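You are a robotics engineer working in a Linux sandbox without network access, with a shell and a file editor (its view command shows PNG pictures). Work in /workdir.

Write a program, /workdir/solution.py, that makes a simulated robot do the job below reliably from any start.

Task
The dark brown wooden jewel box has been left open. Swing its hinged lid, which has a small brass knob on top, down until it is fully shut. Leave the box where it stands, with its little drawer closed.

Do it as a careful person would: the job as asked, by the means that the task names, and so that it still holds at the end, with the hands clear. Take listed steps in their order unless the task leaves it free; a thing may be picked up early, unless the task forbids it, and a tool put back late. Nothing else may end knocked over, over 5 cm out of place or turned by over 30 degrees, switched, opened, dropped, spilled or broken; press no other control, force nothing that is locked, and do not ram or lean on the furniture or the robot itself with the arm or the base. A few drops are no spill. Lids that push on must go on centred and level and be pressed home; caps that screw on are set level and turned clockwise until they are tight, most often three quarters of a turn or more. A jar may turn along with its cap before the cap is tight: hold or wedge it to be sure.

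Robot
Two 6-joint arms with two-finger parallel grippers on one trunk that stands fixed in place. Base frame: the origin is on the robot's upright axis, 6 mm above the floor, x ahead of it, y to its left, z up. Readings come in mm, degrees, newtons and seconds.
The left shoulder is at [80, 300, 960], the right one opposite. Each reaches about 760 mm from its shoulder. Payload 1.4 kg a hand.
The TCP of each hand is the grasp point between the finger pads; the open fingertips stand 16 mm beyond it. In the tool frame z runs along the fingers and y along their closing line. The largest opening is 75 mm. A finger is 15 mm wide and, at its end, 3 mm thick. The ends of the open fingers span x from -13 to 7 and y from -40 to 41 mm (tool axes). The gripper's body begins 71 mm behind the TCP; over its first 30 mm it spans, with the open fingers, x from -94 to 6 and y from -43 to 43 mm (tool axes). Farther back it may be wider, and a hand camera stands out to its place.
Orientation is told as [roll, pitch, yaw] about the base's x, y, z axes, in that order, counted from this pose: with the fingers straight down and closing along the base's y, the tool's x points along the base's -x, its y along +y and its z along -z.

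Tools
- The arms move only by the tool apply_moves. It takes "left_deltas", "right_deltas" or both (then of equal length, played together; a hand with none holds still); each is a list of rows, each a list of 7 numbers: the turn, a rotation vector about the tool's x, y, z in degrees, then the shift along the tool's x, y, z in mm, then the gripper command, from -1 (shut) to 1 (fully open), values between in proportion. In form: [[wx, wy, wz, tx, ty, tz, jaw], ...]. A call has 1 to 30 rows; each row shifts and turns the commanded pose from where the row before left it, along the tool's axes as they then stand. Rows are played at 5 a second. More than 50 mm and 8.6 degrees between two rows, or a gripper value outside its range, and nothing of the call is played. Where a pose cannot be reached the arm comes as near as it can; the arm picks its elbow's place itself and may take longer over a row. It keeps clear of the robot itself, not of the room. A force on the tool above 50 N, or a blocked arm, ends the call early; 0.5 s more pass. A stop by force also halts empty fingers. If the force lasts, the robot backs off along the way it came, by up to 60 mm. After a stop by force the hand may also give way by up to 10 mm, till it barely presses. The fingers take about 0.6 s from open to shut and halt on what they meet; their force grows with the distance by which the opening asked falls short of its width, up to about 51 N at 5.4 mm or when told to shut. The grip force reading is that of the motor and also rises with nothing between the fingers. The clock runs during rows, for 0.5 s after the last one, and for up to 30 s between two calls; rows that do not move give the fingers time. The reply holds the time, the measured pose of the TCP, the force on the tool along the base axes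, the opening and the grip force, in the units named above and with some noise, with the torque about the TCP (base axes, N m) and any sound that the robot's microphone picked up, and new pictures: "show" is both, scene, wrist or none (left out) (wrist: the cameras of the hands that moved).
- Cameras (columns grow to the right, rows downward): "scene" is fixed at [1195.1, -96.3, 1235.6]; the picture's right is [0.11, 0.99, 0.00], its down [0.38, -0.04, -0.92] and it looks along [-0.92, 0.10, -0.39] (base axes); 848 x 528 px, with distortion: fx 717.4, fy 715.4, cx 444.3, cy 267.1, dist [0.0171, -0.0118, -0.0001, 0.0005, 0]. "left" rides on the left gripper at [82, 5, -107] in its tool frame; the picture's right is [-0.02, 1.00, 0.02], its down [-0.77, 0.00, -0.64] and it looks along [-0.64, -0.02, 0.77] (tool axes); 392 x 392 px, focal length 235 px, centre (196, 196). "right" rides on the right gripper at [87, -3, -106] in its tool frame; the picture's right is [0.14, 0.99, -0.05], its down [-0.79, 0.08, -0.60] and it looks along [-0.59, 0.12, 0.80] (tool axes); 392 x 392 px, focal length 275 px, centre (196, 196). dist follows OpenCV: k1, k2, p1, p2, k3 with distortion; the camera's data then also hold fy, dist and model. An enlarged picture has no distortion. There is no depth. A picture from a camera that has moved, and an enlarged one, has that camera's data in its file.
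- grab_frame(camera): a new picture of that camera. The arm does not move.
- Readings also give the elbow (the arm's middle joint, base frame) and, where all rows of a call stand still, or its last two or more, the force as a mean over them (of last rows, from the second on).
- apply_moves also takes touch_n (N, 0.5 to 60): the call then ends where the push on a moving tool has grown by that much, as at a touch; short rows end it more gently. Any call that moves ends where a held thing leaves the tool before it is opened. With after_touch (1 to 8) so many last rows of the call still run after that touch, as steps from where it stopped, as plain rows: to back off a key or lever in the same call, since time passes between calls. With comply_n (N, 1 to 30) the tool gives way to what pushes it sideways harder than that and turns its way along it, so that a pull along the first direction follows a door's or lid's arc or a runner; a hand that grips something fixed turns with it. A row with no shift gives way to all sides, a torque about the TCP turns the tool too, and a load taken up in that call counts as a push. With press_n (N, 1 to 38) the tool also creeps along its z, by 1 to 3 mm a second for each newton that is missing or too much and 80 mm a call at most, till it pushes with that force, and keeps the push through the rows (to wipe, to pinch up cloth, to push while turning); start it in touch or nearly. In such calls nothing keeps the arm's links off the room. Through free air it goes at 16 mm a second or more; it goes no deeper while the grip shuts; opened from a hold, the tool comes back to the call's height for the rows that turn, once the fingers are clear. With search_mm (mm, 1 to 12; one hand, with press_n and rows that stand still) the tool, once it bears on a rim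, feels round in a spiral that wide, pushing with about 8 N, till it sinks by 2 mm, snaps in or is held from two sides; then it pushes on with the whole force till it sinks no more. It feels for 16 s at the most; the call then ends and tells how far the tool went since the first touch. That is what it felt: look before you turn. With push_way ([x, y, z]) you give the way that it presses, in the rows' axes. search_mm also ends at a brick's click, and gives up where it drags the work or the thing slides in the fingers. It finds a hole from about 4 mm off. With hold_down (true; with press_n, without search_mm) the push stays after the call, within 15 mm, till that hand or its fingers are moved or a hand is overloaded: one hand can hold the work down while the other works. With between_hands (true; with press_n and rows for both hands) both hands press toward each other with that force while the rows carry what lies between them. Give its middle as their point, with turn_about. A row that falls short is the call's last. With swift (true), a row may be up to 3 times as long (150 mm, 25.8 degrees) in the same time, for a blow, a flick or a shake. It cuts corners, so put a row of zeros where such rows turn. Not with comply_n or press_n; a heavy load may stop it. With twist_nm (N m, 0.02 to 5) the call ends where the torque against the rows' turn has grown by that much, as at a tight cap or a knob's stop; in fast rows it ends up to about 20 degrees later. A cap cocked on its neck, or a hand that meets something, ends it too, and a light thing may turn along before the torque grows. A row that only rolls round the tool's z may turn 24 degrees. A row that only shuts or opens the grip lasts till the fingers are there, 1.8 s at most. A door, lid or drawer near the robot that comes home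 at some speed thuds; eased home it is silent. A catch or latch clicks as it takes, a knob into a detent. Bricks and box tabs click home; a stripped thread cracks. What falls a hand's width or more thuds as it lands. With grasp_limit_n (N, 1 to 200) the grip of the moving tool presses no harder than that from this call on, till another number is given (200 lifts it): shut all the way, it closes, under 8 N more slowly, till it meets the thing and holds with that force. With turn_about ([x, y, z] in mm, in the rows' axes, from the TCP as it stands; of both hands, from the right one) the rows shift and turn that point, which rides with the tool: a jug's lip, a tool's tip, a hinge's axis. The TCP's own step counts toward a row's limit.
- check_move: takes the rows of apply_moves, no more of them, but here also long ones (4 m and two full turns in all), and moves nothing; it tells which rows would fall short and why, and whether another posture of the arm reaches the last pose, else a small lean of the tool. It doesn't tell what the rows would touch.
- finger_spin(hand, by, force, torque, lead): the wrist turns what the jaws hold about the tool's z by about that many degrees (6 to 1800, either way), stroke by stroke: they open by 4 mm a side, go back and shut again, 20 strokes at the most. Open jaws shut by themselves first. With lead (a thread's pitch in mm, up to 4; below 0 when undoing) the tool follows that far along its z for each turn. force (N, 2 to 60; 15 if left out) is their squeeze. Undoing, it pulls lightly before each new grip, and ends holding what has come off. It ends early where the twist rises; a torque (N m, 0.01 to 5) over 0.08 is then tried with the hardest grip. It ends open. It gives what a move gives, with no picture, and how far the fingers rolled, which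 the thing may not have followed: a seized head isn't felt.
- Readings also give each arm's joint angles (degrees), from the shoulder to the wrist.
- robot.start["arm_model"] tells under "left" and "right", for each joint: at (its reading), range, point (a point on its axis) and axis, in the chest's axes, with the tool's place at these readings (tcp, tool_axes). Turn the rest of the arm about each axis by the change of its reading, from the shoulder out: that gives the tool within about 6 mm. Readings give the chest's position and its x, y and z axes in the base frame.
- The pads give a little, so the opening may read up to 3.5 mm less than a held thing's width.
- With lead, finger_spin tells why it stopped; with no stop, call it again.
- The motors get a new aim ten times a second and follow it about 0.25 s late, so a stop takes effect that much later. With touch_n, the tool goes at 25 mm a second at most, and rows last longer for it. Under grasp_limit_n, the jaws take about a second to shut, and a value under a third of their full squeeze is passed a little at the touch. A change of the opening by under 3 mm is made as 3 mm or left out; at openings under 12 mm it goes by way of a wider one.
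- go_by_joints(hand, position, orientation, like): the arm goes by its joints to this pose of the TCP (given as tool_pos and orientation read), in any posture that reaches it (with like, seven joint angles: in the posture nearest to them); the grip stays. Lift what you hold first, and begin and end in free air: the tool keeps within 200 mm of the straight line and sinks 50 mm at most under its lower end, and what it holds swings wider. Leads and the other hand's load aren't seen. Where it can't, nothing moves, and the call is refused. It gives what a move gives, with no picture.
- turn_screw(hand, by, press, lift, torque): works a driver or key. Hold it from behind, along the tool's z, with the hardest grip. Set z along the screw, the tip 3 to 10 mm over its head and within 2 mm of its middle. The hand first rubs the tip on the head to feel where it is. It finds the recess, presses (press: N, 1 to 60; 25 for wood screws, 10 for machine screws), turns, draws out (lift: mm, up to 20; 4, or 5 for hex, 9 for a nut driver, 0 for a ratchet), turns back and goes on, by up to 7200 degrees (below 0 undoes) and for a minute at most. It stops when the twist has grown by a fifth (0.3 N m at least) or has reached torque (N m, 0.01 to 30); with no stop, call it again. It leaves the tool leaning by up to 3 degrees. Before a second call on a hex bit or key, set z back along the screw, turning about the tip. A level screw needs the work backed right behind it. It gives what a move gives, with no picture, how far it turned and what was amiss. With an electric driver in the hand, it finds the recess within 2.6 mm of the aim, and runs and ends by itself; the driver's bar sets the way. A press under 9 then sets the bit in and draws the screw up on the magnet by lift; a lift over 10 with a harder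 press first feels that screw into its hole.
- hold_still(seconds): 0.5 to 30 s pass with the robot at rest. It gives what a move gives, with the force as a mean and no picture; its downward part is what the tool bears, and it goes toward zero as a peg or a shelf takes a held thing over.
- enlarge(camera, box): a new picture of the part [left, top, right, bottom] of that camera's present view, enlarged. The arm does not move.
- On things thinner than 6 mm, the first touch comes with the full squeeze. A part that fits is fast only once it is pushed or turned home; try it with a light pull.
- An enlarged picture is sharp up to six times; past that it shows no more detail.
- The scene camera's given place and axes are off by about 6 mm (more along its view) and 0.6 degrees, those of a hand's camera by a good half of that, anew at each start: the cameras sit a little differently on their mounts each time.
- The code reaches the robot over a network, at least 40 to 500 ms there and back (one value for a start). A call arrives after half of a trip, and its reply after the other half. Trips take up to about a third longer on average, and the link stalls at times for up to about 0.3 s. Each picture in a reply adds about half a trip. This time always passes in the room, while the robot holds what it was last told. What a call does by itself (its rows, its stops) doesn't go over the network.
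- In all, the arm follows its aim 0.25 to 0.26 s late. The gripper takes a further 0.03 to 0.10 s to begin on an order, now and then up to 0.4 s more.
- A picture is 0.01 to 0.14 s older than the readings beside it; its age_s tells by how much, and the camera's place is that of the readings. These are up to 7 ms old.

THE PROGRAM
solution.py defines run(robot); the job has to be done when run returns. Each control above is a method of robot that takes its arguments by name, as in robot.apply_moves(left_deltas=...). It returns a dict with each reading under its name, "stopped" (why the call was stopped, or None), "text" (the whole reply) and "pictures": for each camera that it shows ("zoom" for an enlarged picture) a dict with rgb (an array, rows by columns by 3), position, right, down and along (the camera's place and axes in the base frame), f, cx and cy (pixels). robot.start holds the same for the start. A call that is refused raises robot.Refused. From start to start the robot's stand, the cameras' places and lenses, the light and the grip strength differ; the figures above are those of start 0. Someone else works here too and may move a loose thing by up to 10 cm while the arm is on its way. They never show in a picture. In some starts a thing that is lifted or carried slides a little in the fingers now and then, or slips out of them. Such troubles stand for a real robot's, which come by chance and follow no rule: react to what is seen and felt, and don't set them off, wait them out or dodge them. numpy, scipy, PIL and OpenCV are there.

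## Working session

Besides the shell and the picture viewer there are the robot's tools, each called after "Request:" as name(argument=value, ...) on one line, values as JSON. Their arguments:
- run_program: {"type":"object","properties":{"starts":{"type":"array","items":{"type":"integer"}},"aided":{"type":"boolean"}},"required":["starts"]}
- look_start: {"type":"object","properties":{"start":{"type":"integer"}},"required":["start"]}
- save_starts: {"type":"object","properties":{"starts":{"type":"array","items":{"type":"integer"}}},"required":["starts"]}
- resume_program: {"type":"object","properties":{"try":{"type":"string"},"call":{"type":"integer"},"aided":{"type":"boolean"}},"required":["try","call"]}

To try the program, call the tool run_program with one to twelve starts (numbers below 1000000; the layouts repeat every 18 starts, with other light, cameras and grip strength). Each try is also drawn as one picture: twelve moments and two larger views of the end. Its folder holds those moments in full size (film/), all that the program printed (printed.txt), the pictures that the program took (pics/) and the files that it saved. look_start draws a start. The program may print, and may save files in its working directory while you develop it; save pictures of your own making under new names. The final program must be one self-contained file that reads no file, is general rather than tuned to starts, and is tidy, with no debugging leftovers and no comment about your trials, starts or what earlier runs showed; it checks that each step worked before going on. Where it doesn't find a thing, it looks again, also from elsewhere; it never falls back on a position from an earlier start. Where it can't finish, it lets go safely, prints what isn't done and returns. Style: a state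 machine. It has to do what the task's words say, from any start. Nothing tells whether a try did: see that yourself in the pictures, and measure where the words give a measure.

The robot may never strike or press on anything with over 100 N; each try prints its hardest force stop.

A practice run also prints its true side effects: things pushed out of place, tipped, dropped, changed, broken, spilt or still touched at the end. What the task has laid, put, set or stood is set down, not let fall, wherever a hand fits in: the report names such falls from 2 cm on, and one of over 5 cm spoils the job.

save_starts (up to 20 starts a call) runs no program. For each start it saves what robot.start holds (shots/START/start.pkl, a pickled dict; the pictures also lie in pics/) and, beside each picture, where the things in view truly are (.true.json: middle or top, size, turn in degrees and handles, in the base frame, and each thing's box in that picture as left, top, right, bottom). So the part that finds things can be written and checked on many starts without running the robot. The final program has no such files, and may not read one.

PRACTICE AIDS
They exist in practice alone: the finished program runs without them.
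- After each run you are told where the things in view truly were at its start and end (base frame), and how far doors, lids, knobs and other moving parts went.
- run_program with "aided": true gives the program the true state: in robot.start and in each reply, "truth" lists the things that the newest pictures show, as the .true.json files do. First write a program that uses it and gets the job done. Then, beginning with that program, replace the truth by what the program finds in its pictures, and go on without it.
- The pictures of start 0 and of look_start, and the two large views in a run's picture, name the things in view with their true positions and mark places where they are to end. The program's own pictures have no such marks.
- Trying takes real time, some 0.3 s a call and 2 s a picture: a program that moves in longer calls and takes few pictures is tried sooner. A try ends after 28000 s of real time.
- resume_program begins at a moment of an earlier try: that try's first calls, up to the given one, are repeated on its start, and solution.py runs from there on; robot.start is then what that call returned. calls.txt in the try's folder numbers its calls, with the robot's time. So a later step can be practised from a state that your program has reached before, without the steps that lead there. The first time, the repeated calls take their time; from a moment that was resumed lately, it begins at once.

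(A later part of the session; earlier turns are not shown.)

View /workdir/my/scenes0.png

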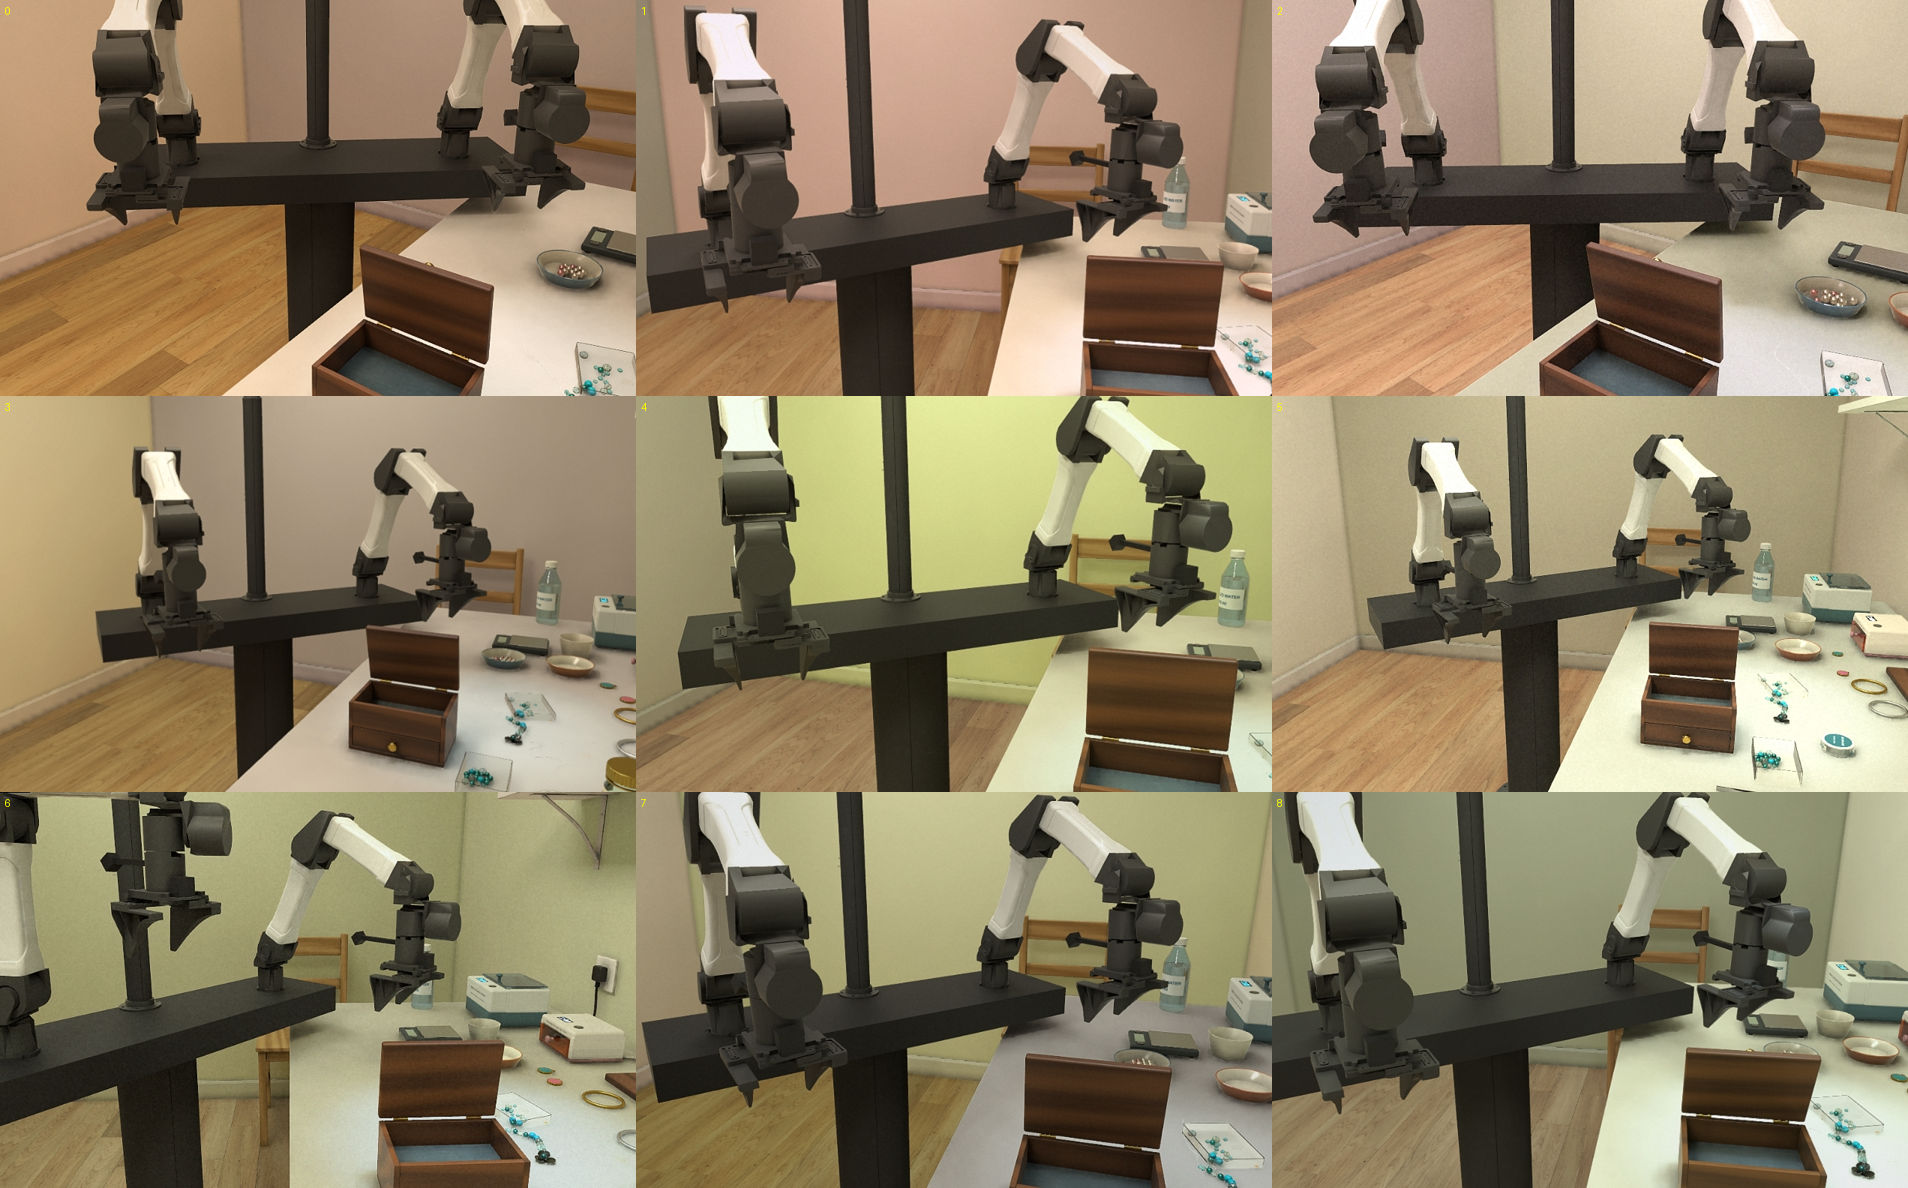

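View /workdir/my/scenes1.png

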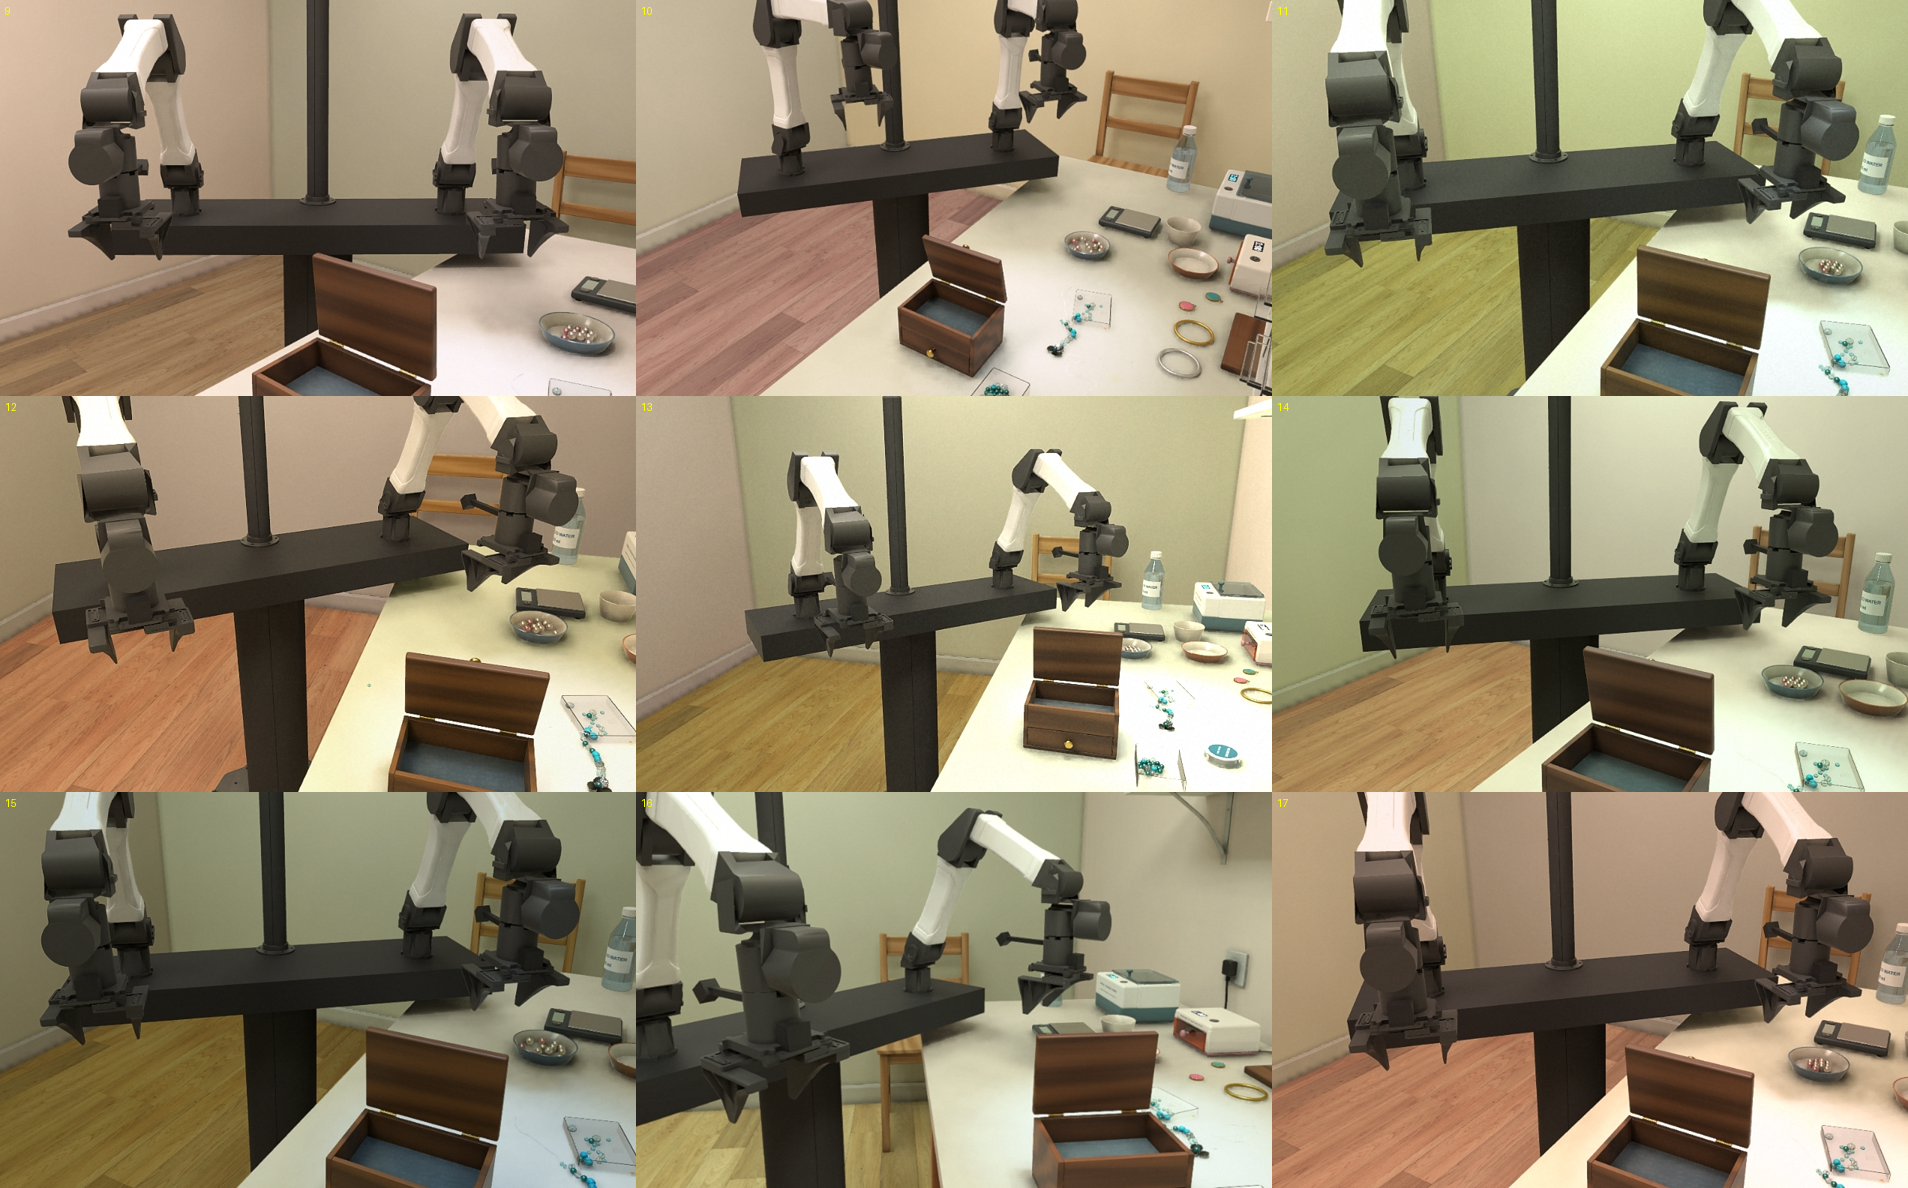

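```bash
cd /workdir; python3 -c "
import json
for s in [3,5,10,13]:
  for c in ['scene']:
    d=json.load(open(f'shots/{s}/pics/000_{c}.true.json'))
    for t in d['things']:
      if 'bead' not in t['name'] : print(s,c,t)
"
python3 -c "
import pickle,numpy as np
from PIL import Image,ImageDraw
W=Image.new('RGB',(392*5,392*4))
for s in range(18):
    d=pickle.load(open(f'shots/{s}/start.pkl','rb'))
    im=Image.fromarray(d['pictures']['left']['rgb'])
    ImageDraw.Draw(im).text((5,5),str(s),fill=(255,255,0))
    W.paste(im,((s%5)*392,(s//5)*392))
    p=d['pictures']['left'];print(s,p['position'],p['along'],p['right'],p['f'], d['left_orientation'], d['right_orientation'])
W.save('my/lefts.png')
"
```

```text
3 scene {'name': 'lid of the jewel box', 'centre': [663.0, 51.0, 895.0], 'handles': [[660.0, 54.0, 937.0]], 'moves': 'turns', 'axis': [-0.74, -0.67, 0.0], 'pivot': [656.0, 59.0, 839.0], 'now': 72.9, 'shut_open': [0.0, 100.0], 'box': [487, 305, 613, 394]}
3 scene {'name': 'pearl dish', 'centre': [450.0, 460.0, 766.0], 'size': [104.0, 101.0, 24.0], 'yaw': -100.0, 'tilt': 0, 'foot_top_z': [754.0, 778.0], 'box': [641, 336, 702, 365]}
3 scene {'name': 'tare key of the scale', 'centre': [366.0, 528.0, 773.0], 'handles': [[366.0, 528.0, 775.0]], 'moves': 'slides', 'axis': [0.0, 0.0, -1.0], 'now': -0.0, 'shut_open': [0.0, 2.0], 'box': [664, 328, 672, 331]}
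5 scene {'name': 'lid of the jewel box', 'centre': [695.0, 36.0, 883.0], 'handles': [[689.0, 42.0, 924.0]], 'moves': 'turns', 'axis': [-0.66, -0.75, 0.0], 'pivot': [690.0, 40.0, 826.0], 'now': 77.6, 'shut_open': [0.0, 100.0], 'box': [503, 300, 623, 381]}
5 scene {'name': 'pearl dish', 'centre': [432.0, 398.0, 753.0], 'size': [109.0, 106.0, 24.0], 'yaw': -12.0, 'tilt': 0, 'foot_top_z': [741.0, 766.0], 'box': [621, 311, 645, 339]}
5 scene {'name': 'sorting dish', 'centre': [566.0, 482.0, 753.0], 'size': [109.0, 106.0, 24.0], 'yaw': -66.0, 'tilt': 0, 'foot_top_z': [741.0, 766.0], 'box': [670, 323, 732, 354]}
10 scene {'name': 'lid of the jewel box', 'centre': [667.0, -14.0, 882.0], 'handles': [[664.0, -11.0, 925.0]], 'moves': 'turns', 'axis': [-0.76, -0.65, 0.0], 'pivot': [660.0, -6.0, 827.0], 'now': 72.7, 'shut_open': [0.0, 100.0], 'box': [382, 313, 495, 404]}
10 scene {'name': 'tare key of the scale', 'centre': [382.0, 471.0, 761.0], 'handles': [[382.0, 471.0, 762.0]], 'moves': 'slides', 'axis': [0.0, 0.0, -1.0], 'now': -0.0, 'shut_open': [0.0, 2.0], 'box': [625, 290, 634, 295]}
10 scene {'name': 'pearl dish', 'centre': [476.0, 358.0, 754.0], 'size': [107.0, 104.0, 24.0], 'yaw': -49.0, 'tilt': 0, 'foot_top_z': [742.0, 765.0], 'box': [571, 308, 632, 347]}
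10 scene {'name': 'power key of the scale', 'centre': [335.0, 526.0, 761.0], 'handles': [[335.0, 526.0, 762.0]], 'moves': 'slides', 'axis': [0.0, 0.0, -1.0], 'now': -0.0, 'shut_open': [0.0, 2.0], 'box': [637, 276, 645, 280]}
13 scene {'name': 'lid of the jewel box', 'centre': [697.0, 38.0, 893.0], 'handles': [[690.0, 45.0, 934.0]], 'moves': 'turns', 'axis': [-0.71, -0.71, 0.0], 'pivot': [695.0, 41.0, 837.0], 'now': 80.0, 'shut_open': [0.0, 100.0], 'box': [529, 307, 649, 388]}
13 scene {'name': 'pearl dish', 'centre': [478.0, 421.0, 764.0], 'size': [108.0, 106.0, 25.0], 'yaw': -73.0, 'tilt': 0, 'foot_top_z': [752.0, 776.0], 'box': [647, 322, 688, 351]}
13 scene {'name': 'tare key of the scale', 'centre': [379.0, 493.0, 771.0], 'handles': [[379.0, 493.0, 772.0]], 'moves': 'slides', 'axis': [0.0, 0.0, -1.0], 'now': -0.0, 'shut_open': [0.0, 2.0], 'box': [644, 312, 652, 315]}
0 [315.3 305.2 992.9] [ 0.6377 -0.0257 -0.7699] [ 0.0279  0.9996 -0.0103] 234.9 [0.5, 0.1, -0.6] [-0.3, -0.3, 0.7]
1 [309.6 311.4 993.3] [ 0.5858 -0.0601 -0.8082] [0.1037 0.9946 0.0012] 264.0 [0.0, -0.1, -0.3] [-0.3, -0.3, 0.3]
2 [310.5 315.1 993.4] [ 0.5939  0.0113 -0.8044] [0.1039 0.9905 0.0906] 265.3 [0.5, -0.2, -0.1] [-0.5, -0.4, 0.6]
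3 [308.9 311.9 993.9] [ 0.5982 -0.0983 -0.7952] [ 0.1045  0.9935 -0.0442] 234.0 [-0.4, 0.0, 0.1] [0.3, -0.1, -0.2]
4 [310.9 306.6 991.6] [ 0.6552 -0.0332 -0.7548] [ 5.050e-02  9.987e-01 -1.000e-04] 231.7 [-0.1, -0.1, -0.1] [-0.3, -0.3, 0.5]
5 [ 308.4  310.6 1001.6] [ 0.5745 -0.0197 -0.8183] [0.0938 0.9947 0.0419] 275.3 [-0.5, 0.9, 0.0] [0.4, 0.1, 0.0]
6 [310.9 303.4 991.9] [ 0.6146 -0.0276 -0.7883] [0.1341 0.9885 0.07  ] 234.9 [0.3, -0.2, -0.6] [0.5, -1.1, 0.0]
7 [312.7 309.1 996.6] [ 0.5508 -0.1034 -0.8282] [0.1972 0.9803 0.0089] 225.8 [0.0, 0.3, -0.2] [-0.4, -0.2, 0.5]
8 [313.1 305.2 995.9] [ 0.5835 -0.0374 -0.8112] [0.1551 0.9857 0.0661] 269.4 [-0.2, -0.2, -0.5] [-0.3, -0.2, 0.5]
9 [316.3 302.5 994.8] [ 0.546  -0.0963 -0.8323] [0.2091 0.9776 0.024 ] 226.0 [0.5, -0.2, -0.7] [-0.4, -0.2, 0.0]
10 [ 219.7  312.3 1142.6] [ 5.461e-01 -4.000e-04 -8.378e-01] [-0.0055  1.     -0.0041] 230.0 [0.4, -0.2, -0.5] [0.4, 0.2, 0.1]
11 [318.1 308.  990.1] [ 0.5828  0.01   -0.8126] [0.038  0.9985 0.0395] 269.9 [0.6, -0.2, -0.5] [-0.4, -0.1, 0.0]
12 [309.6 313.4 994.6] [ 0.6176  0.0034 -0.7865] [0.0308 0.9991 0.0284] 271.7 [0.3, 0.0, -0.6] [-0.4, 0.0, 0.0]
13 [313.5 311.4 994.4] [ 0.6405 -0.1015 -0.7613] [0.1674 0.9859 0.0095] 280.5 [-0.4, 0.0, 0.1] [0.4, -0.1, -0.1]
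14 [320.7 309.8 990.4] [ 0.5667 -0.0319 -0.8232] [0.1472 0.9871 0.063 ] 258.8 [0.4, 0.3, -0.6] [-0.4, 0.2, 0.5]
15 [317.2 314.6 992.8] [ 0.5864  0.0029 -0.81  ] [0.0286 0.9993 0.0243] 227.8 [0.4, -0.2, 0.0] [-0.3, 0.1, 0.0]
16 [311.  311.1 993.8] [ 0.5864 -0.0623 -0.8076] [0.162  0.9859 0.0415] 272.0 [-0.5, -0.1, -0.6] [-0.4, 0.1, 0.0]
17 [309.8 304.6 995.3] [ 0.5945 -0.0845 -0.7997] [0.1659 0.986  0.0192] 261.3 [0.2, 0.1, -0.6] [-0.4, 0.9, -0.1]
```

Request:
look_start(start=10)

```text
t: 0.0
left_tool_pos: [305.9, 300.1, 1033.4]
left_orientation: [0.4, -0.2, -0.5]
left_contact_force: [-1.8, 0.4, -0.8]
left_wrist_torque: [0.0, 0.03, 0.01]
left_opening: 74.9
left_grasp_force: 0.1
left_joint angles: [0.3, 4.8, 0.0, 87.4, 87.6, 90.4, -0.2]
left_elbow: [102.0, 300.1, 1223.1]
right_tool_pos: [238.1, -130.7, 1034.0]
right_orientation: [0.4, 0.2, 0.1]
right_contact_force: [-0.6, -1.0, -0.5]
right_wrist_torque: [0.01, -0.01, 0.01]
right_opening: 74.9
right_grasp_force: 0.0
right_joint angles: [37.1, 2.6, 0.0, 89.7, 87.7, 89.5, 37.0]
right_elbow: [85.0, -281.0, 1224.1]
chest position: [0.1, 0.2, 959.8]
chest axes: [[1.0, 0.0, 0.0], [0.0, 1.0, 0.0], [0.0, 0.0, 1.0]]
pictures: runs/002_start10/pics/000_scene.png, runs/002_start10/pics/000_right.png, runs/002_start10/pics/000_left.png
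```

View /workdir/my/lefts.png

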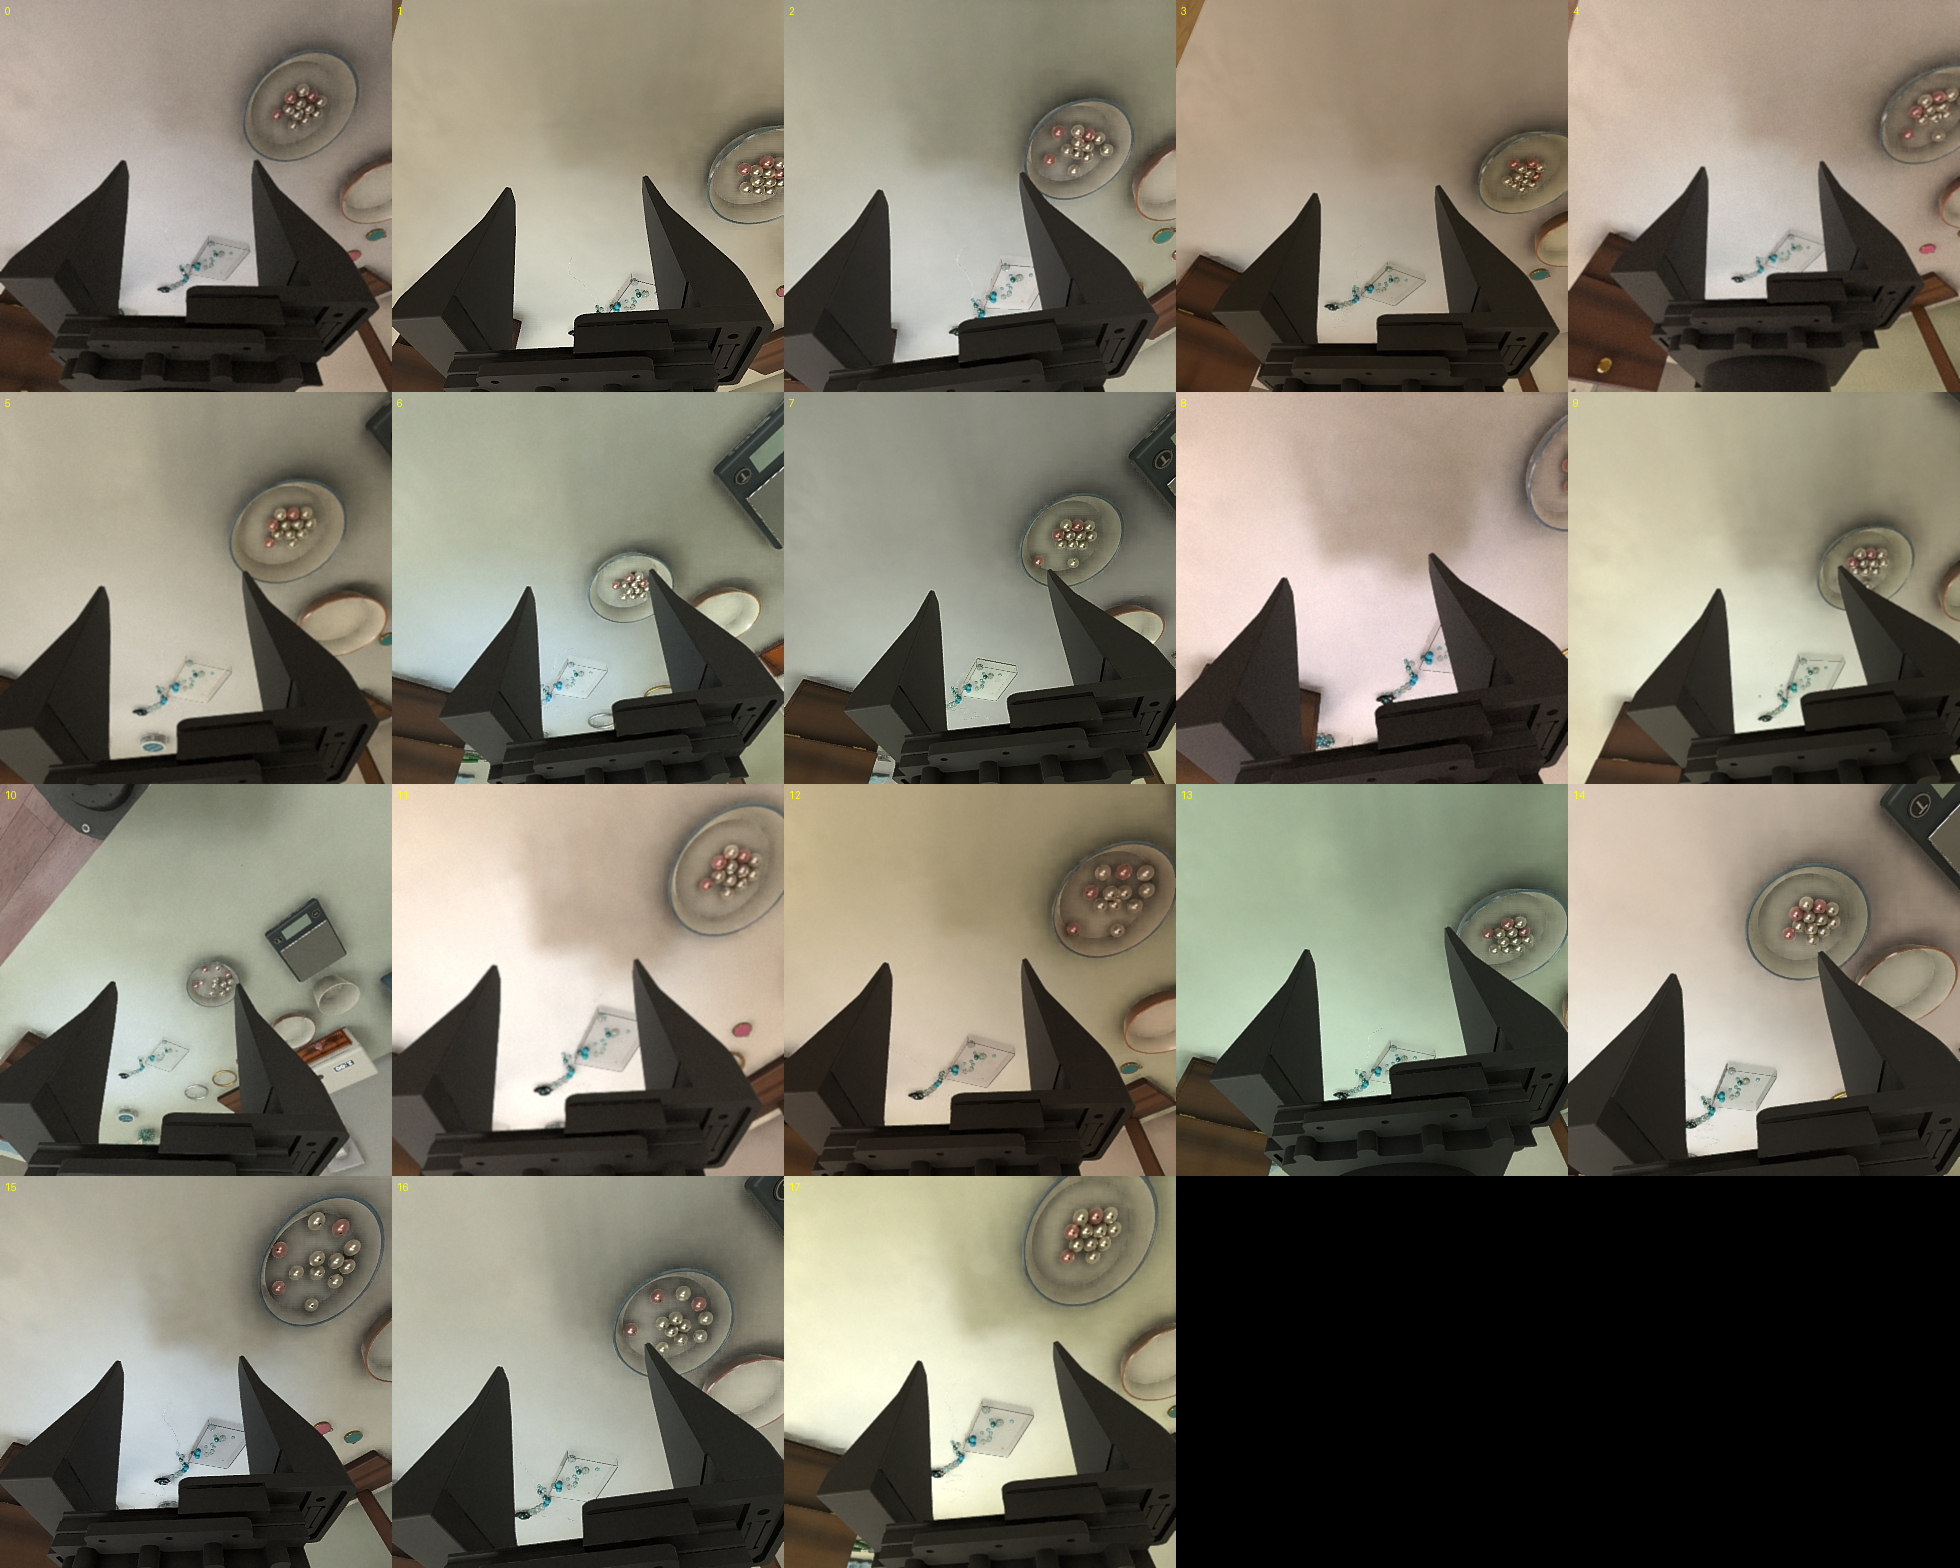

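```bash
cd /workdir; cat > my/kin.py <<'EOF'
import numpy as np, pickle, json
from scipy.spatial.transform import Rotation as Rot
from scipy.optimize import least_squares
def load(s):
    d=pickle.load(open(f'/workdir/shots/{s}/start.pkl','rb'))
    t=[t for t in json.load(open(f'/workdir/shots/{s}/pics/000_scene.true.json'))['things'] if 'jewel' in t['name'] and 'lid' in t['name']][0]
    return d,t
def fk(m,q,chest=np.array([0,0,960.])):
    R=np.eye(3);t=np.zeros(3)
    for a,p,ax,qq in zip(m['at'],m['point'],m['axis'],q):
        Ri=Rot.from_rotvec(np.radians(qq-a)*np.array(ax)).as_matrix();p=np.array(p)
        t=t+R@(p-Ri@p);R=R@Ri
    return chest+t+R@np.array(m['tcp']),R@np.array(m['tool_axes']).T
def ik(m,p,R,q0=None):
    idx=[0,1,3,4,5,6]
    rg=np.array(m['range'])[idx]
    q0=np.array(m['at'] if q0 is None else q0,float)
    def f(x):
        q=np.zeros(7);q[idx]=x
        pp,RR=fk(m,q)
        return np.r_[pp-p,200*Rot.from_matrix(RR@R.T).as_rotvec()]
    r=least_squares(f,np.clip(q0[idx],rg[:,0]+.1,rg[:,1]-.1),bounds=(rg[:,0],rg[:,1]))
    q=np.zeros(7);q[idx]=r.x
    return q,np.linalg.norm(r.fun)
def toolR(head,dip,roll=0):
    h,e=np.radians([head,dip])
    z=np.array([np.cos(h)*np.cos(e),np.sin(h)*np.cos(e),-np.sin(e)]);y=np.array([-np.sin(h),np.cos(h),0]);x=np.cross(y,z)
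    return np.c_[x,y,z]@Rot.from_euler('z',roll,degrees=True).as_matrix()
if __name__=='__main__':
    for s in range(18):
        d,t=load(s)
        P=np.array(t['pivot']);a=np.array(t['axis']);a/=np.linalg.norm(a);f=np.cross([0,0,1],a)
        th=np.radians(t['now']);u=f*np.cos(th)+np.array([0,0,np.sin(th)]);n=np.cross(a,u)
        h=np.array(t['handles'][0])-P;c=np.array(t['centre'])-P
        out=f"{s} yaw {np.degrees(np.arctan2(f[1],f[0])):.0f} knob {h@u:.1f} {h@n:.1f} c {c@u:.1f} {c@n:.1f} |"
        for hand,sy in(('left',300),('right',-300)):
            tip=P+f*80+a*45+[0,0,13]
            hd=np.degrees(np.arctan2(tip[1]-sy,tip[0]-60))
            out+=f" {hand} r={np.hypot(tip[1]-sy,tip[0]-60)-20:.0f} hd={hd:.0f}"
            for dip in(25,35,45,55):
                R=toolR(hd,dip);q,e=ik(d['arm_model'][hand],tip-16*R[:,2],R)
                out+=f" {e:.0f}/{q[3]:.0f}"
        print(out)
EOF
python3 my/kin.py
```

```text
0 yaw -41 knob 94.5 22.4 c 55.9 5.6 | left r=702 hd=-26 0/51 4/14 30/14 57/14 right r=684 hd=23 0/62 0/39 17/14 45/14
1 yaw -39 knob 95.2 23.0 c 55.8 5.8 | left r=700 hd=-23 0/52 3/14 30/14 57/14 right r=720 hd=26 0/35 17/14 43/14 70/14
2 yaw -39 knob 94.2 23.1 c 56.1 6.4 | left r=686 hd=-25 0/60 0/35 20/14 48/14 right r=689 hd=25 0/58 0/31 23/14 50/14
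3 yaw -48 knob 95.5 22.7 c 56.6 6.3 | left r=679 hd=-28 0/64 0/42 16/14 43/14 right r=653 hd=24 0/77 0/61 0/26 26/14
4 yaw -40 knob 95.3 22.5 c 55.8 5.5 | left r=681 hd=-24 0/63 0/42 16/14 43/14 right r=694 hd=26 0/56 0/26 24/14 51/14
5 yaw -41 knob 95.3 23.1 c 57.0 6.0 | left r=726 hd=-28 0/27 21/14 46/14 73/14 right r=687 hd=21 0/60 0/36 19/14 47/14
6 yaw -49 knob 94.1 23.1 c 55.6 6.3 | left r=728 hd=-33 0/21 23/14 48/14 74/14 right r=636 hd=17 0/84 0/70 0/47 14/14
7 yaw -47 knob 94.5 22.4 c 55.9 5.5 | left r=715 hd=-32 0/40 14/14 40/14 67/14 right r=637 hd=19 0/83 0/68 0/43 17/14
8 yaw -38 knob 94.6 22.8 c 55.9 6.0 | left r=620 hd=-23 0/89 0/76 0/56 5/14 right r=662 hd=30 0/73 0/55 4/14 32/14
9 yaw -42 knob 95.0 22.9 c 56.7 5.7 | left r=696 hd=-28 0/54 1/14 27/14 55/14 right r=662 hd=22 0/72 0/55 4/14 32/14
10 yaw -49 knob 95.5 23.0 c 55.7 6.2 | left r=714 hd=-33 0/42 12/14 38/14 65/14 right r=631 hd=18 0/86 0/72 0/51 10/14
11 yaw -41 knob 95.0 22.4 c 56.7 5.5 | left r=630 hd=-28 0/86 0/72 0/51 10/14 right r=623 hd=27 0/89 0/76 0/56 6/14
12 yaw -40 knob 95.4 23.1 c 56.7 6.1 | left r=703 hd=-27 0/50 5/14 31/14 58/14 right r=680 hd=23 0/64 0/43 15/14 43/14
13 yaw -45 knob 94.4 23.1 c 55.8 6.2 | left r=726 hd=-28 0/26 22/14 47/14 74/14 right r=686 hd=21 0/60 0/35 20/14 48/14
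14 yaw -44 knob 95.2 23.1 c 56.1 5.9 | left r=733 hd=-33 4/14 27/14 53/14 79/14 right r=643 hd=17 0/80 0/65 0/38 20/14
15 yaw -39 knob 95.3 23.1 c 56.7 5.9 | left r=667 hd=-26 0/70 0/52 8/14 35/14 right r=668 hd=26 0/70 0/51 8/14 36/14
16 yaw -43 knob 95.7 23.0 c 56.7 6.4 | left r=721 hd=-31 0/34 18/14 43/14 70/14 right r=654 hd=19 0/76 0/60 0/24 27/14
17 yaw -45 knob 95.5 22.6 c 56.9 5.7 | left r=648 hd=-33 0/79 0/64 0/36 22/14 right r=589 hd=23 0/100 0/89 0/73 0/48
```

Request:
save_starts(starts=[18,19,20,21,22,23,24,25,26,27,28,29,30,31,32,33,34,35])

```text
shots/18: start.pkl, pics/000_scene.true.json, pics/000_right.true.json, pics/000_left.true.json
shots/19: start.pkl, pics/000_scene.true.json, pics/000_right.true.json, pics/000_left.true.json
shots/20: start.pkl, pics/000_scene.true.json, pics/000_right.true.json, pics/000_left.true.json
shots/21: start.pkl, pics/000_scene.true.json, pics/000_right.true.json, pics/000_left.true.json
shots/22: start.pkl, pics/000_scene.true.json, pics/000_right.true.json, pics/000_left.true.json
shots/23: start.pkl, pics/000_scene.true.json, pics/000_right.true.json, pics/000_left.true.json
shots/24: start.pkl, pics/000_scene.true.json, pics/000_right.true.json, pics/000_left.true.json
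shots/25: start.pkl, pics/000_scene.true.json, pics/000_right.true.json, pics/000_left.true.json
shots/26: start.pkl, pics/000_scene.true.json, pics/000_right.true.json, pics/000_left.true.json
shots/27: start.pkl, pics/000_scene.true.json, pics/000_right.true.json, pics/000_left.true.json
shots/28: start.pkl, pics/000_scene.true.json, pics/000_right.true.json, pics/000_left.true.json
shots/29: start.pkl, pics/000_scene.true.json, pics/000_right.true.json, pics/000_left.true.json
shots/30: start.pkl, pics/000_scene.true.json, pics/000_right.true.json, pics/000_left.true.json
shots/31: start.pkl, pics/000_scene.true.json, pics/000_right.true.json, pics/000_left.true.json
shots/32: start.pkl, pics/000_scene.true.json, pics/000_right.true.json, pics/000_left.true.json
shots/33: start.pkl, pics/000_scene.true.json, pics/000_right.true.json, pics/000_left.true.json
shots/34: start.pkl, pics/000_scene.true.json, pics/000_right.true.json, pics/000_left.true.json
shots/35: start.pkl, pics/000_scene.true.json, pics/000_right.true.json, pics/000_left.true.json
```

```bash
cd /workdir; python3 -c "
import sys; sys.path.insert(0,'my')
from kin import *
for s in range(18):
    for k in (s,s+18):
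        d,t=load(k); print(k,t['pivot'],t['axis'],t['now'],d['pictures']['scene']['position'],d['left_tool_pos'],d['right_tool_pos'])
"
cat > solution.py <<'EOF'
import numpy as np, pickle
from scipy.spatial.transform import Rotation as Rot
R0=np.diag([-1.,1,-1])
def pose(r,h): return np.array(r[h+'_tool_pos']),Rot.from_euler('xyz',r[h+'_orientation'],degrees=True).as_matrix()@R0
def toolR(head,dip,roll=0):
    h,e=np.radians([head,dip])
    z=np.array([np.cos(h)*np.cos(e),np.sin(h)*np.cos(e),-np.sin(e)]);y=np.array([-np.sin(h),np.cos(h),0]);x=np.cross(y,z)
    return np.c_[x,y,z]@Rot.from_euler('z',roll,degrees=True).as_matrix()
LOG=[]
def lid(r):
    t=r.get('truth')
    if t is None: return None
    if isinstance(t,dict): t=t.get('things',[])
    l=[x for x in t if 'lid of the jewel' in x['name']]
    return l[0] if l else None
class Arm:
    def __init__(s,robot,h):
        s.robot=robot;s.h=h;s.p,s.R=pose(robot.start,h);s.jaw=1
    def go(s,p,R,step=30,turn=7,tag='',hold=0,**kw):
        rv=Rot.from_matrix(s.R.T@R).as_rotvec(degrees=True)
        n=int(max(1,np.ceil(np.linalg.norm(p-s.p)/step),np.ceil(np.linalg.norm(rv)/turn)))
        d=(p-s.p)/n;rows=[]
        for i in range(n):
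            rows.append([*(rv/n),*(s.R.T@d),s.jaw]);s.p=s.p+d;s.R=s.R@Rot.from_rotvec(rv/n,degrees=True).as_matrix()
        rows+=[[0]*6+[s.jaw]]*hold
        r=s.robot.apply_moves(**{s.h+'_deltas':[[float(x) for x in w] for w in rows]},**kw)
        mp,mR=pose(r,s.h);l=lid(r)
        print(tag,r['t'],'cmd',p.round(1),'err',(mp-p).round(1),Rot.from_matrix(mR@R.T).as_rotvec(degrees=True).round(1),'F',r[s.h+'_contact_force'],r['stopped'],'lid',l and (l['now'],l['pivot']),r[s.h+'_joint angles'])
        LOG.append((tag,r))
        return r
def run(robot):
    t=lid(robot.start)
    b=t['box']
    r=robot.enlarge(camera='scene',box=[b[0]-80,b[1]-20,min(848,b[2]+30),528]);LOG.append(('zoom',r))
    print({k:(v if k!='rgb' else v.shape) for k,v in r['pictures']['zoom'].items()})
    print(r['text'])
    P=np.array(t['pivot']);a=np.array(t['axis']);a/=np.linalg.norm(a);f=np.cross([0,0,1],a);Z=np.array([0,0,1.])
    def at(th,r,h,side=0):
        th=np.radians(th);u=f*np.cos(th)+Z*np.sin(th);n=np.cross(a,u);return P+r*u+h*n+side*a
    A=Arm(robot,'left')
    hd=np.degrees(np.arctan2(P[1]-300,P[0]-60));rad=np.array([np.cos(np.radians(hd)),np.sin(np.radians(hd)),0])
    A.go(A.p+[0,0,80],A.R,tag='up')
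    A.go(P-rad*200+Z*150,toolR(hd,65),tag='look1',show='both')
    A.go(A.p,A.R,tag='still');A.go(A.p,A.R,tag='still')
    A.go(P-rad*150+Z*110,toolR(hd,45),tag='look2',show='both')
    r=A.go(P-rad*100+Z*80,toolR(hd,25),tag='look3',show='both')
    print(r['text'])
    A.jaw=-1
    def tip(p,dip=25):
        R=toolR(np.degrees(np.arctan2(p[1]-300,p[0]-60)),dip);return p-16*R[:,2],R
    A.go(*tip(at(t['now'],75,45,40)),tag='pre',show='both',hold=3)
    for th in np.arange(t['now'],-15,-10):
        r=A.go(*tip(at(th,75,16,40)),step=4,tag=f'th{th:.0f}',show='both')
        if 'sound' in r['text']: print(r['text'])
    A.go(A.p+Z*50-rad*30,A.R,tag='off',show='both')
    A.go(P-rad*150+Z*110,toolR(hd,45),tag='look2',show='both')
    r=robot.enlarge(camera='scene',box=[b[0]-80,b[1]-20,min(848,b[2]+30),528]);LOG.append(('zoom',r))
    pickle.dump(LOG,open('log.pkl','wb'))
EOF
```

```text
0 [676.0, 65.0, 830.0] [-0.66, -0.75, 0.0] 80.0 [1195.1  -96.3 1235.6] [396.3, 299.1, 885.8] [398.1, -298.9, 884.5]
18 [676.0, 65.0, 830.0] [-0.66, -0.75, 0.0] 80.0 [1184.8   61.3 1270. ] [396.2, 299.4, 885.4] [397.7, -299.6, 884.2]
1 [691.0, 109.0, 840.0] [-0.63, -0.78, 0.0] 87.7 [1136.7 -395.9 1165. ] [397.1, 300.4, 884.3] [398.3, -300.7, 884.0]
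19 [691.0, 109.0, 840.0] [-0.63, -0.78, 0.0] 87.7 [1199.7 -154.5 1266.2] [397.3, 299.1, 884.4] [397.6, -299.1, 883.3]
2 [667.0, 89.0, 842.0] [-0.63, -0.78, 0.0] 76.2 [1207.3  -25.9 1196.8] [397.7, 303.1, 884.7] [398.3, -299.7, 884.4]
20 [667.0, 89.0, 842.0] [-0.63, -0.78, 0.0] 76.2 [1166.2 -191.1 1277.8] [397.8, 298.2, 885.1] [397.9, -301.5, 884.2]
3 [656.0, 59.0, 839.0] [-0.74, -0.67, 0.0] 72.9 [1428.6 -474.8 1207.9] [396.4, 300.8, 885.1] [397.3, -301.3, 884.0]
21 [656.0, 59.0, 839.0] [-0.74, -0.67, 0.0] 72.9 [1179.1  -54.1 1207.9] [396.3, 299.2, 885.1] [397.4, -302.9, 884.4]
4 [668.0, 101.0, 828.0] [-0.64, -0.77, 0.0] 88.0 [1143.9 -330.8 1150.6] [397.6, 301.5, 885.0] [397.7, -300.1, 884.4]
22 [668.0, 101.0, 828.0] [-0.64, -0.77, 0.0] 88.0 [1193.2 -145.9 1192.8] [397.7, 300.4, 885.5] [397.9, -301.1, 884.2]
5 [690.0, 40.0, 826.0] [-0.66, -0.75, 0.0] 77.6 [1424.  -580.7 1250.3] [393.6, 300.7, 889.7] [396.4, -300.5, 884.0]
23 [690.0, 40.0, 826.0] [-0.66, -0.75, 0.0] 77.6 [1148.6 -263.8 1312.5] [240.9, 124.1, 1032.9] [396.5, -299.6, 884.2]
6 [668.0, -18.0, 828.0] [-0.75, -0.66, 0.0] 84.2 [ 937.5 -625.7 1153.1] [397.9, 299.2, 885.0] [235.4, -144.1, 1037.5]
24 [668.0, -18.0, 828.0] [-0.75, -0.66, 0.0] 84.2 [1022.9 -450.6 1322.4] [397.8, 297.8, 885.3] [398.0, -300.3, 884.5]
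7 [661.0, -1.0, 844.0] [-0.73, -0.68, 0.0] 80.0 [1066.8 -451.8 1194.6] [395.7, 300.8, 887.3] [397.5, -300.0, 884.6]
25 [661.0, -1.0, 844.0] [-0.73, -0.68, 0.0] 80.0 [1082.5 -373.8 1291.3] [394.1, 299.4, 886.8] [397.5, -302.8, 884.5]
8 [613.0, 131.0, 837.0] [-0.62, -0.78, 0.0] 72.2 [1064.2 -367.3 1205.7] [397.3, 298.8, 885.6] [397.8, -299.4, 884.2]
26 [613.0, 131.0, 837.0] [-0.62, -0.78, 0.0] 72.2 [1150.1 -153.  1179.2] [397.3, 299.5, 885.2] [397.9, -302.7, 884.2]
9 [661.0, 47.0, 843.0] [-0.67, -0.74, 0.0] 83.5 [1205.9  -17.8 1156.8] [397.6, 298.3, 885.4] [397.6, -303.3, 884.5]
27 [661.0, 47.0, 843.0] [-0.67, -0.74, 0.0] 83.5 [1151.  -108.5 1337.3] [397.5, 299.6, 885.4] [397.9, -301.0, 884.6]
10 [660.0, -6.0, 827.0] [-0.76, -0.65, 0.0] 72.7 [1449.4 -275.8 1427.8] [305.9, 300.1, 1033.4] [238.1, -130.7, 1034.0]
28 [660.0, -6.0, 827.0] [-0.76, -0.65, 0.0] 72.7 [1513.4 -274.5 1203. ] [397.6, 303.6, 885.2] [396.5, -299.4, 884.6]
11 [601.0, 78.0, 829.0] [-0.65, -0.76, 0.0] 83.0 [1114.1 -188.1 1252. ] [397.3, 299.9, 885.4] [397.4, -303.3, 884.2]
29 [601.0, 78.0, 829.0] [-0.65, -0.76, 0.0] 83.0 [1121.1   49.1 1294.4] [397.4, 299.5, 884.8] [397.2, -299.3, 884.3]
12 [672.0, 58.0, 832.0] [-0.64, -0.77, 0.0] 73.1 [1123.6 -323.5 1278.7] [397.3, 299.6, 884.9] [396.7, -303.0, 884.4]
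30 [672.0, 58.0, 832.0] [-0.64, -0.77, 0.0] 73.1 [1146.1 -163.7 1344.2] [397.2, 299.7, 884.9] [397.0, -303.2, 884.4]
13 [695.0, 41.0, 837.0] [-0.71, -0.71, 0.0] 80.0 [1403.8 -604.2 1257.2] [397.0, 301.0, 885.4] [397.4, -300.9, 884.2]
31 [695.0, 41.0, 837.0] [-0.71, -0.71, 0.0] 80.0 [1147.3 -278.8 1300.2] [396.7, 299.2, 885.1] [397.7, -299.7, 884.5]
14 [668.0, -18.0, 843.0] [-0.7, -0.72, 0.0] 76.8 [1203.2 -222.6 1179.8] [396.1, 299.4, 885.3] [395.8, -299.3, 884.4]
32 [668.0, -18.0, 843.0] [-0.7, -0.72, 0.0] 76.8 [1128.4 -420.  1175.1] [396.2, 303.2, 885.7] [395.7, -301.9, 884.5]
15 [645.0, 86.0, 840.0] [-0.63, -0.77, 0.0] 84.7 [1168.8 -157.8 1221.2] [397.9, 302.9, 885.4] [396.2, -302.8, 884.3]
33 [645.0, 86.0, 840.0] [-0.63, -0.77, 0.0] 84.7 [1074.  -430.4 1152.7] [397.2, 297.6, 884.8] [396.0, -299.5, 883.9]
16 [669.0, 9.0, 835.0] [-0.68, -0.73, 0.0] 86.4 [ 962.9 -611.3 1158.6] [396.9, 297.0, 885.4] [396.4, -303.0, 884.3]
34 [669.0, 9.0, 835.0] [-0.68, -0.73, 0.0] 86.4 [ 1.1804e+03 -1.2000e+00  1.2978e+03] [397.2, 297.5, 885.0] [396.4, -300.1, 884.3]
17 [596.0, 26.0, 831.0] [-0.71, -0.71, 0.0] 80.0 [1111.9 -223.7 1232.4] [396.3, 299.1, 885.4] [393.4, -303.1, 884.7]
35 [596.0, 26.0, 831.0] [-0.71, -0.71, 0.0] 80.0 [1077.2 -346.9 1176.5] [396.5, 298.9, 885.0] [393.3, -303.0, 884.6]
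```

Request:
run_program(starts=[0], aided=true)

```text
start 0: the program crashed; ended at 0 s after 0 calls; force stops 0; side effects: none; picture: runs/004_start0/film.png
truly, at the start (base frame, mm): lid of the jewel box middle [679.0, 62.0, 886.0], turned to 80.0 degrees (shut 0.0, open 100.0); large pearl bead middle [418.0, 388.0, 754.0], turned 69.0 degrees; large pearl bead middle [401.0, 399.0, 754.0], turned 32.0 degrees; large pearl bead middle [413.0, 399.0, 754.0], turned 143.0 degrees; pearl dish middle [413.0, 404.0, 757.0], turned -42.0 degrees; large pearl bead middle [396.0, 409.0, 754.0], turned 69.0 degrees; large pearl bead middle [407.0, 409.0, 754.0], turned -69.0 degrees; large pearl bead middle [419.0, 409.0, 754.0], turned -106.0 degrees; large pearl bead middle [431.0, 407.0, 754.0], turned -143.0 degrees; large pearl bead middle [402.0, 419.0, 754.0], turned -5.0 degrees; large pearl bead middle [413.0, 419.0, 754.0], turned 32.0 degrees; large pearl bead middle [426.0, 418.0, 754.0], turned -5.0 degrees; large pearl bead middle [408.0, 429.0, 754.0], turned 106.0 degrees; large pearl bead middle [420.0, 429.0, 754.0], turned 180.0 degrees; tare key of the scale middle [334.0, 498.0, 763.0], slid to -0.0 (shut 0.0, open 2.0); faceted bead middle [627.0, 314.0, 750.0], turned -2.0 degrees
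truly, at the end (base frame, mm): lid of the jewel box middle [679.0, 62.0, 886.0], turned to 80.0 degrees (shut 0.0, open 100.0); large pearl bead middle [418.0, 388.0, 754.0], turned 69.0 degrees; large pearl bead middle [401.0, 399.0, 754.0], turned 32.0 degrees; large pearl bead middle [413.0, 399.0, 754.0], turned 143.0 degrees; pearl dish middle [413.0, 404.0, 757.0], turned -42.0 degrees; large pearl bead middle [396.0, 409.0, 754.0], turned 69.0 degrees; large pearl bead middle [407.0, 409.0, 754.0], turned -69.0 degrees; large pearl bead middle [419.0, 409.0, 754.0], turned -106.0 degrees; large pearl bead middle [431.0, 407.0, 754.0], turned -143.0 degrees; large pearl bead middle [402.0, 419.0, 754.0], turned -5.0 degrees; large pearl bead middle [413.0, 419.0, 754.0], turned 32.0 degrees; large pearl bead middle [426.0, 418.0, 754.0], turned -5.0 degrees; large pearl bead middle [408.0, 429.0, 754.0], turned 106.0 degrees; large pearl bead middle [420.0, 429.0, 754.0], turned 180.0 degrees; tare key of the scale middle [334.0, 498.0, 763.0], slid to -0.0 (shut 0.0, open 2.0); faceted bead middle [627.0, 314.0, 750.0], turned -2.0 degrees
truly, parts that move: lid of the jewel box turns from 0 (shut) to 100 (open) degrees: 80 at the start, 80 to 80 on the way, 80 at the end; tare key of the scale slides from 0 (shut) to 2 (open) mm: -0 at the start, -0 to -0 on the way, -0 at the end
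Traceback (most recent call last):
  File "solution.py", line 33, in run
    b=t['box']
      ~^^^^^^^
KeyError: 'box'
```

```bash
cd /workdir; sed -i "s/b=t\['box'\]/b=[479,325,659,486];print(t)/" solution.py
```

```text
(no output)
```

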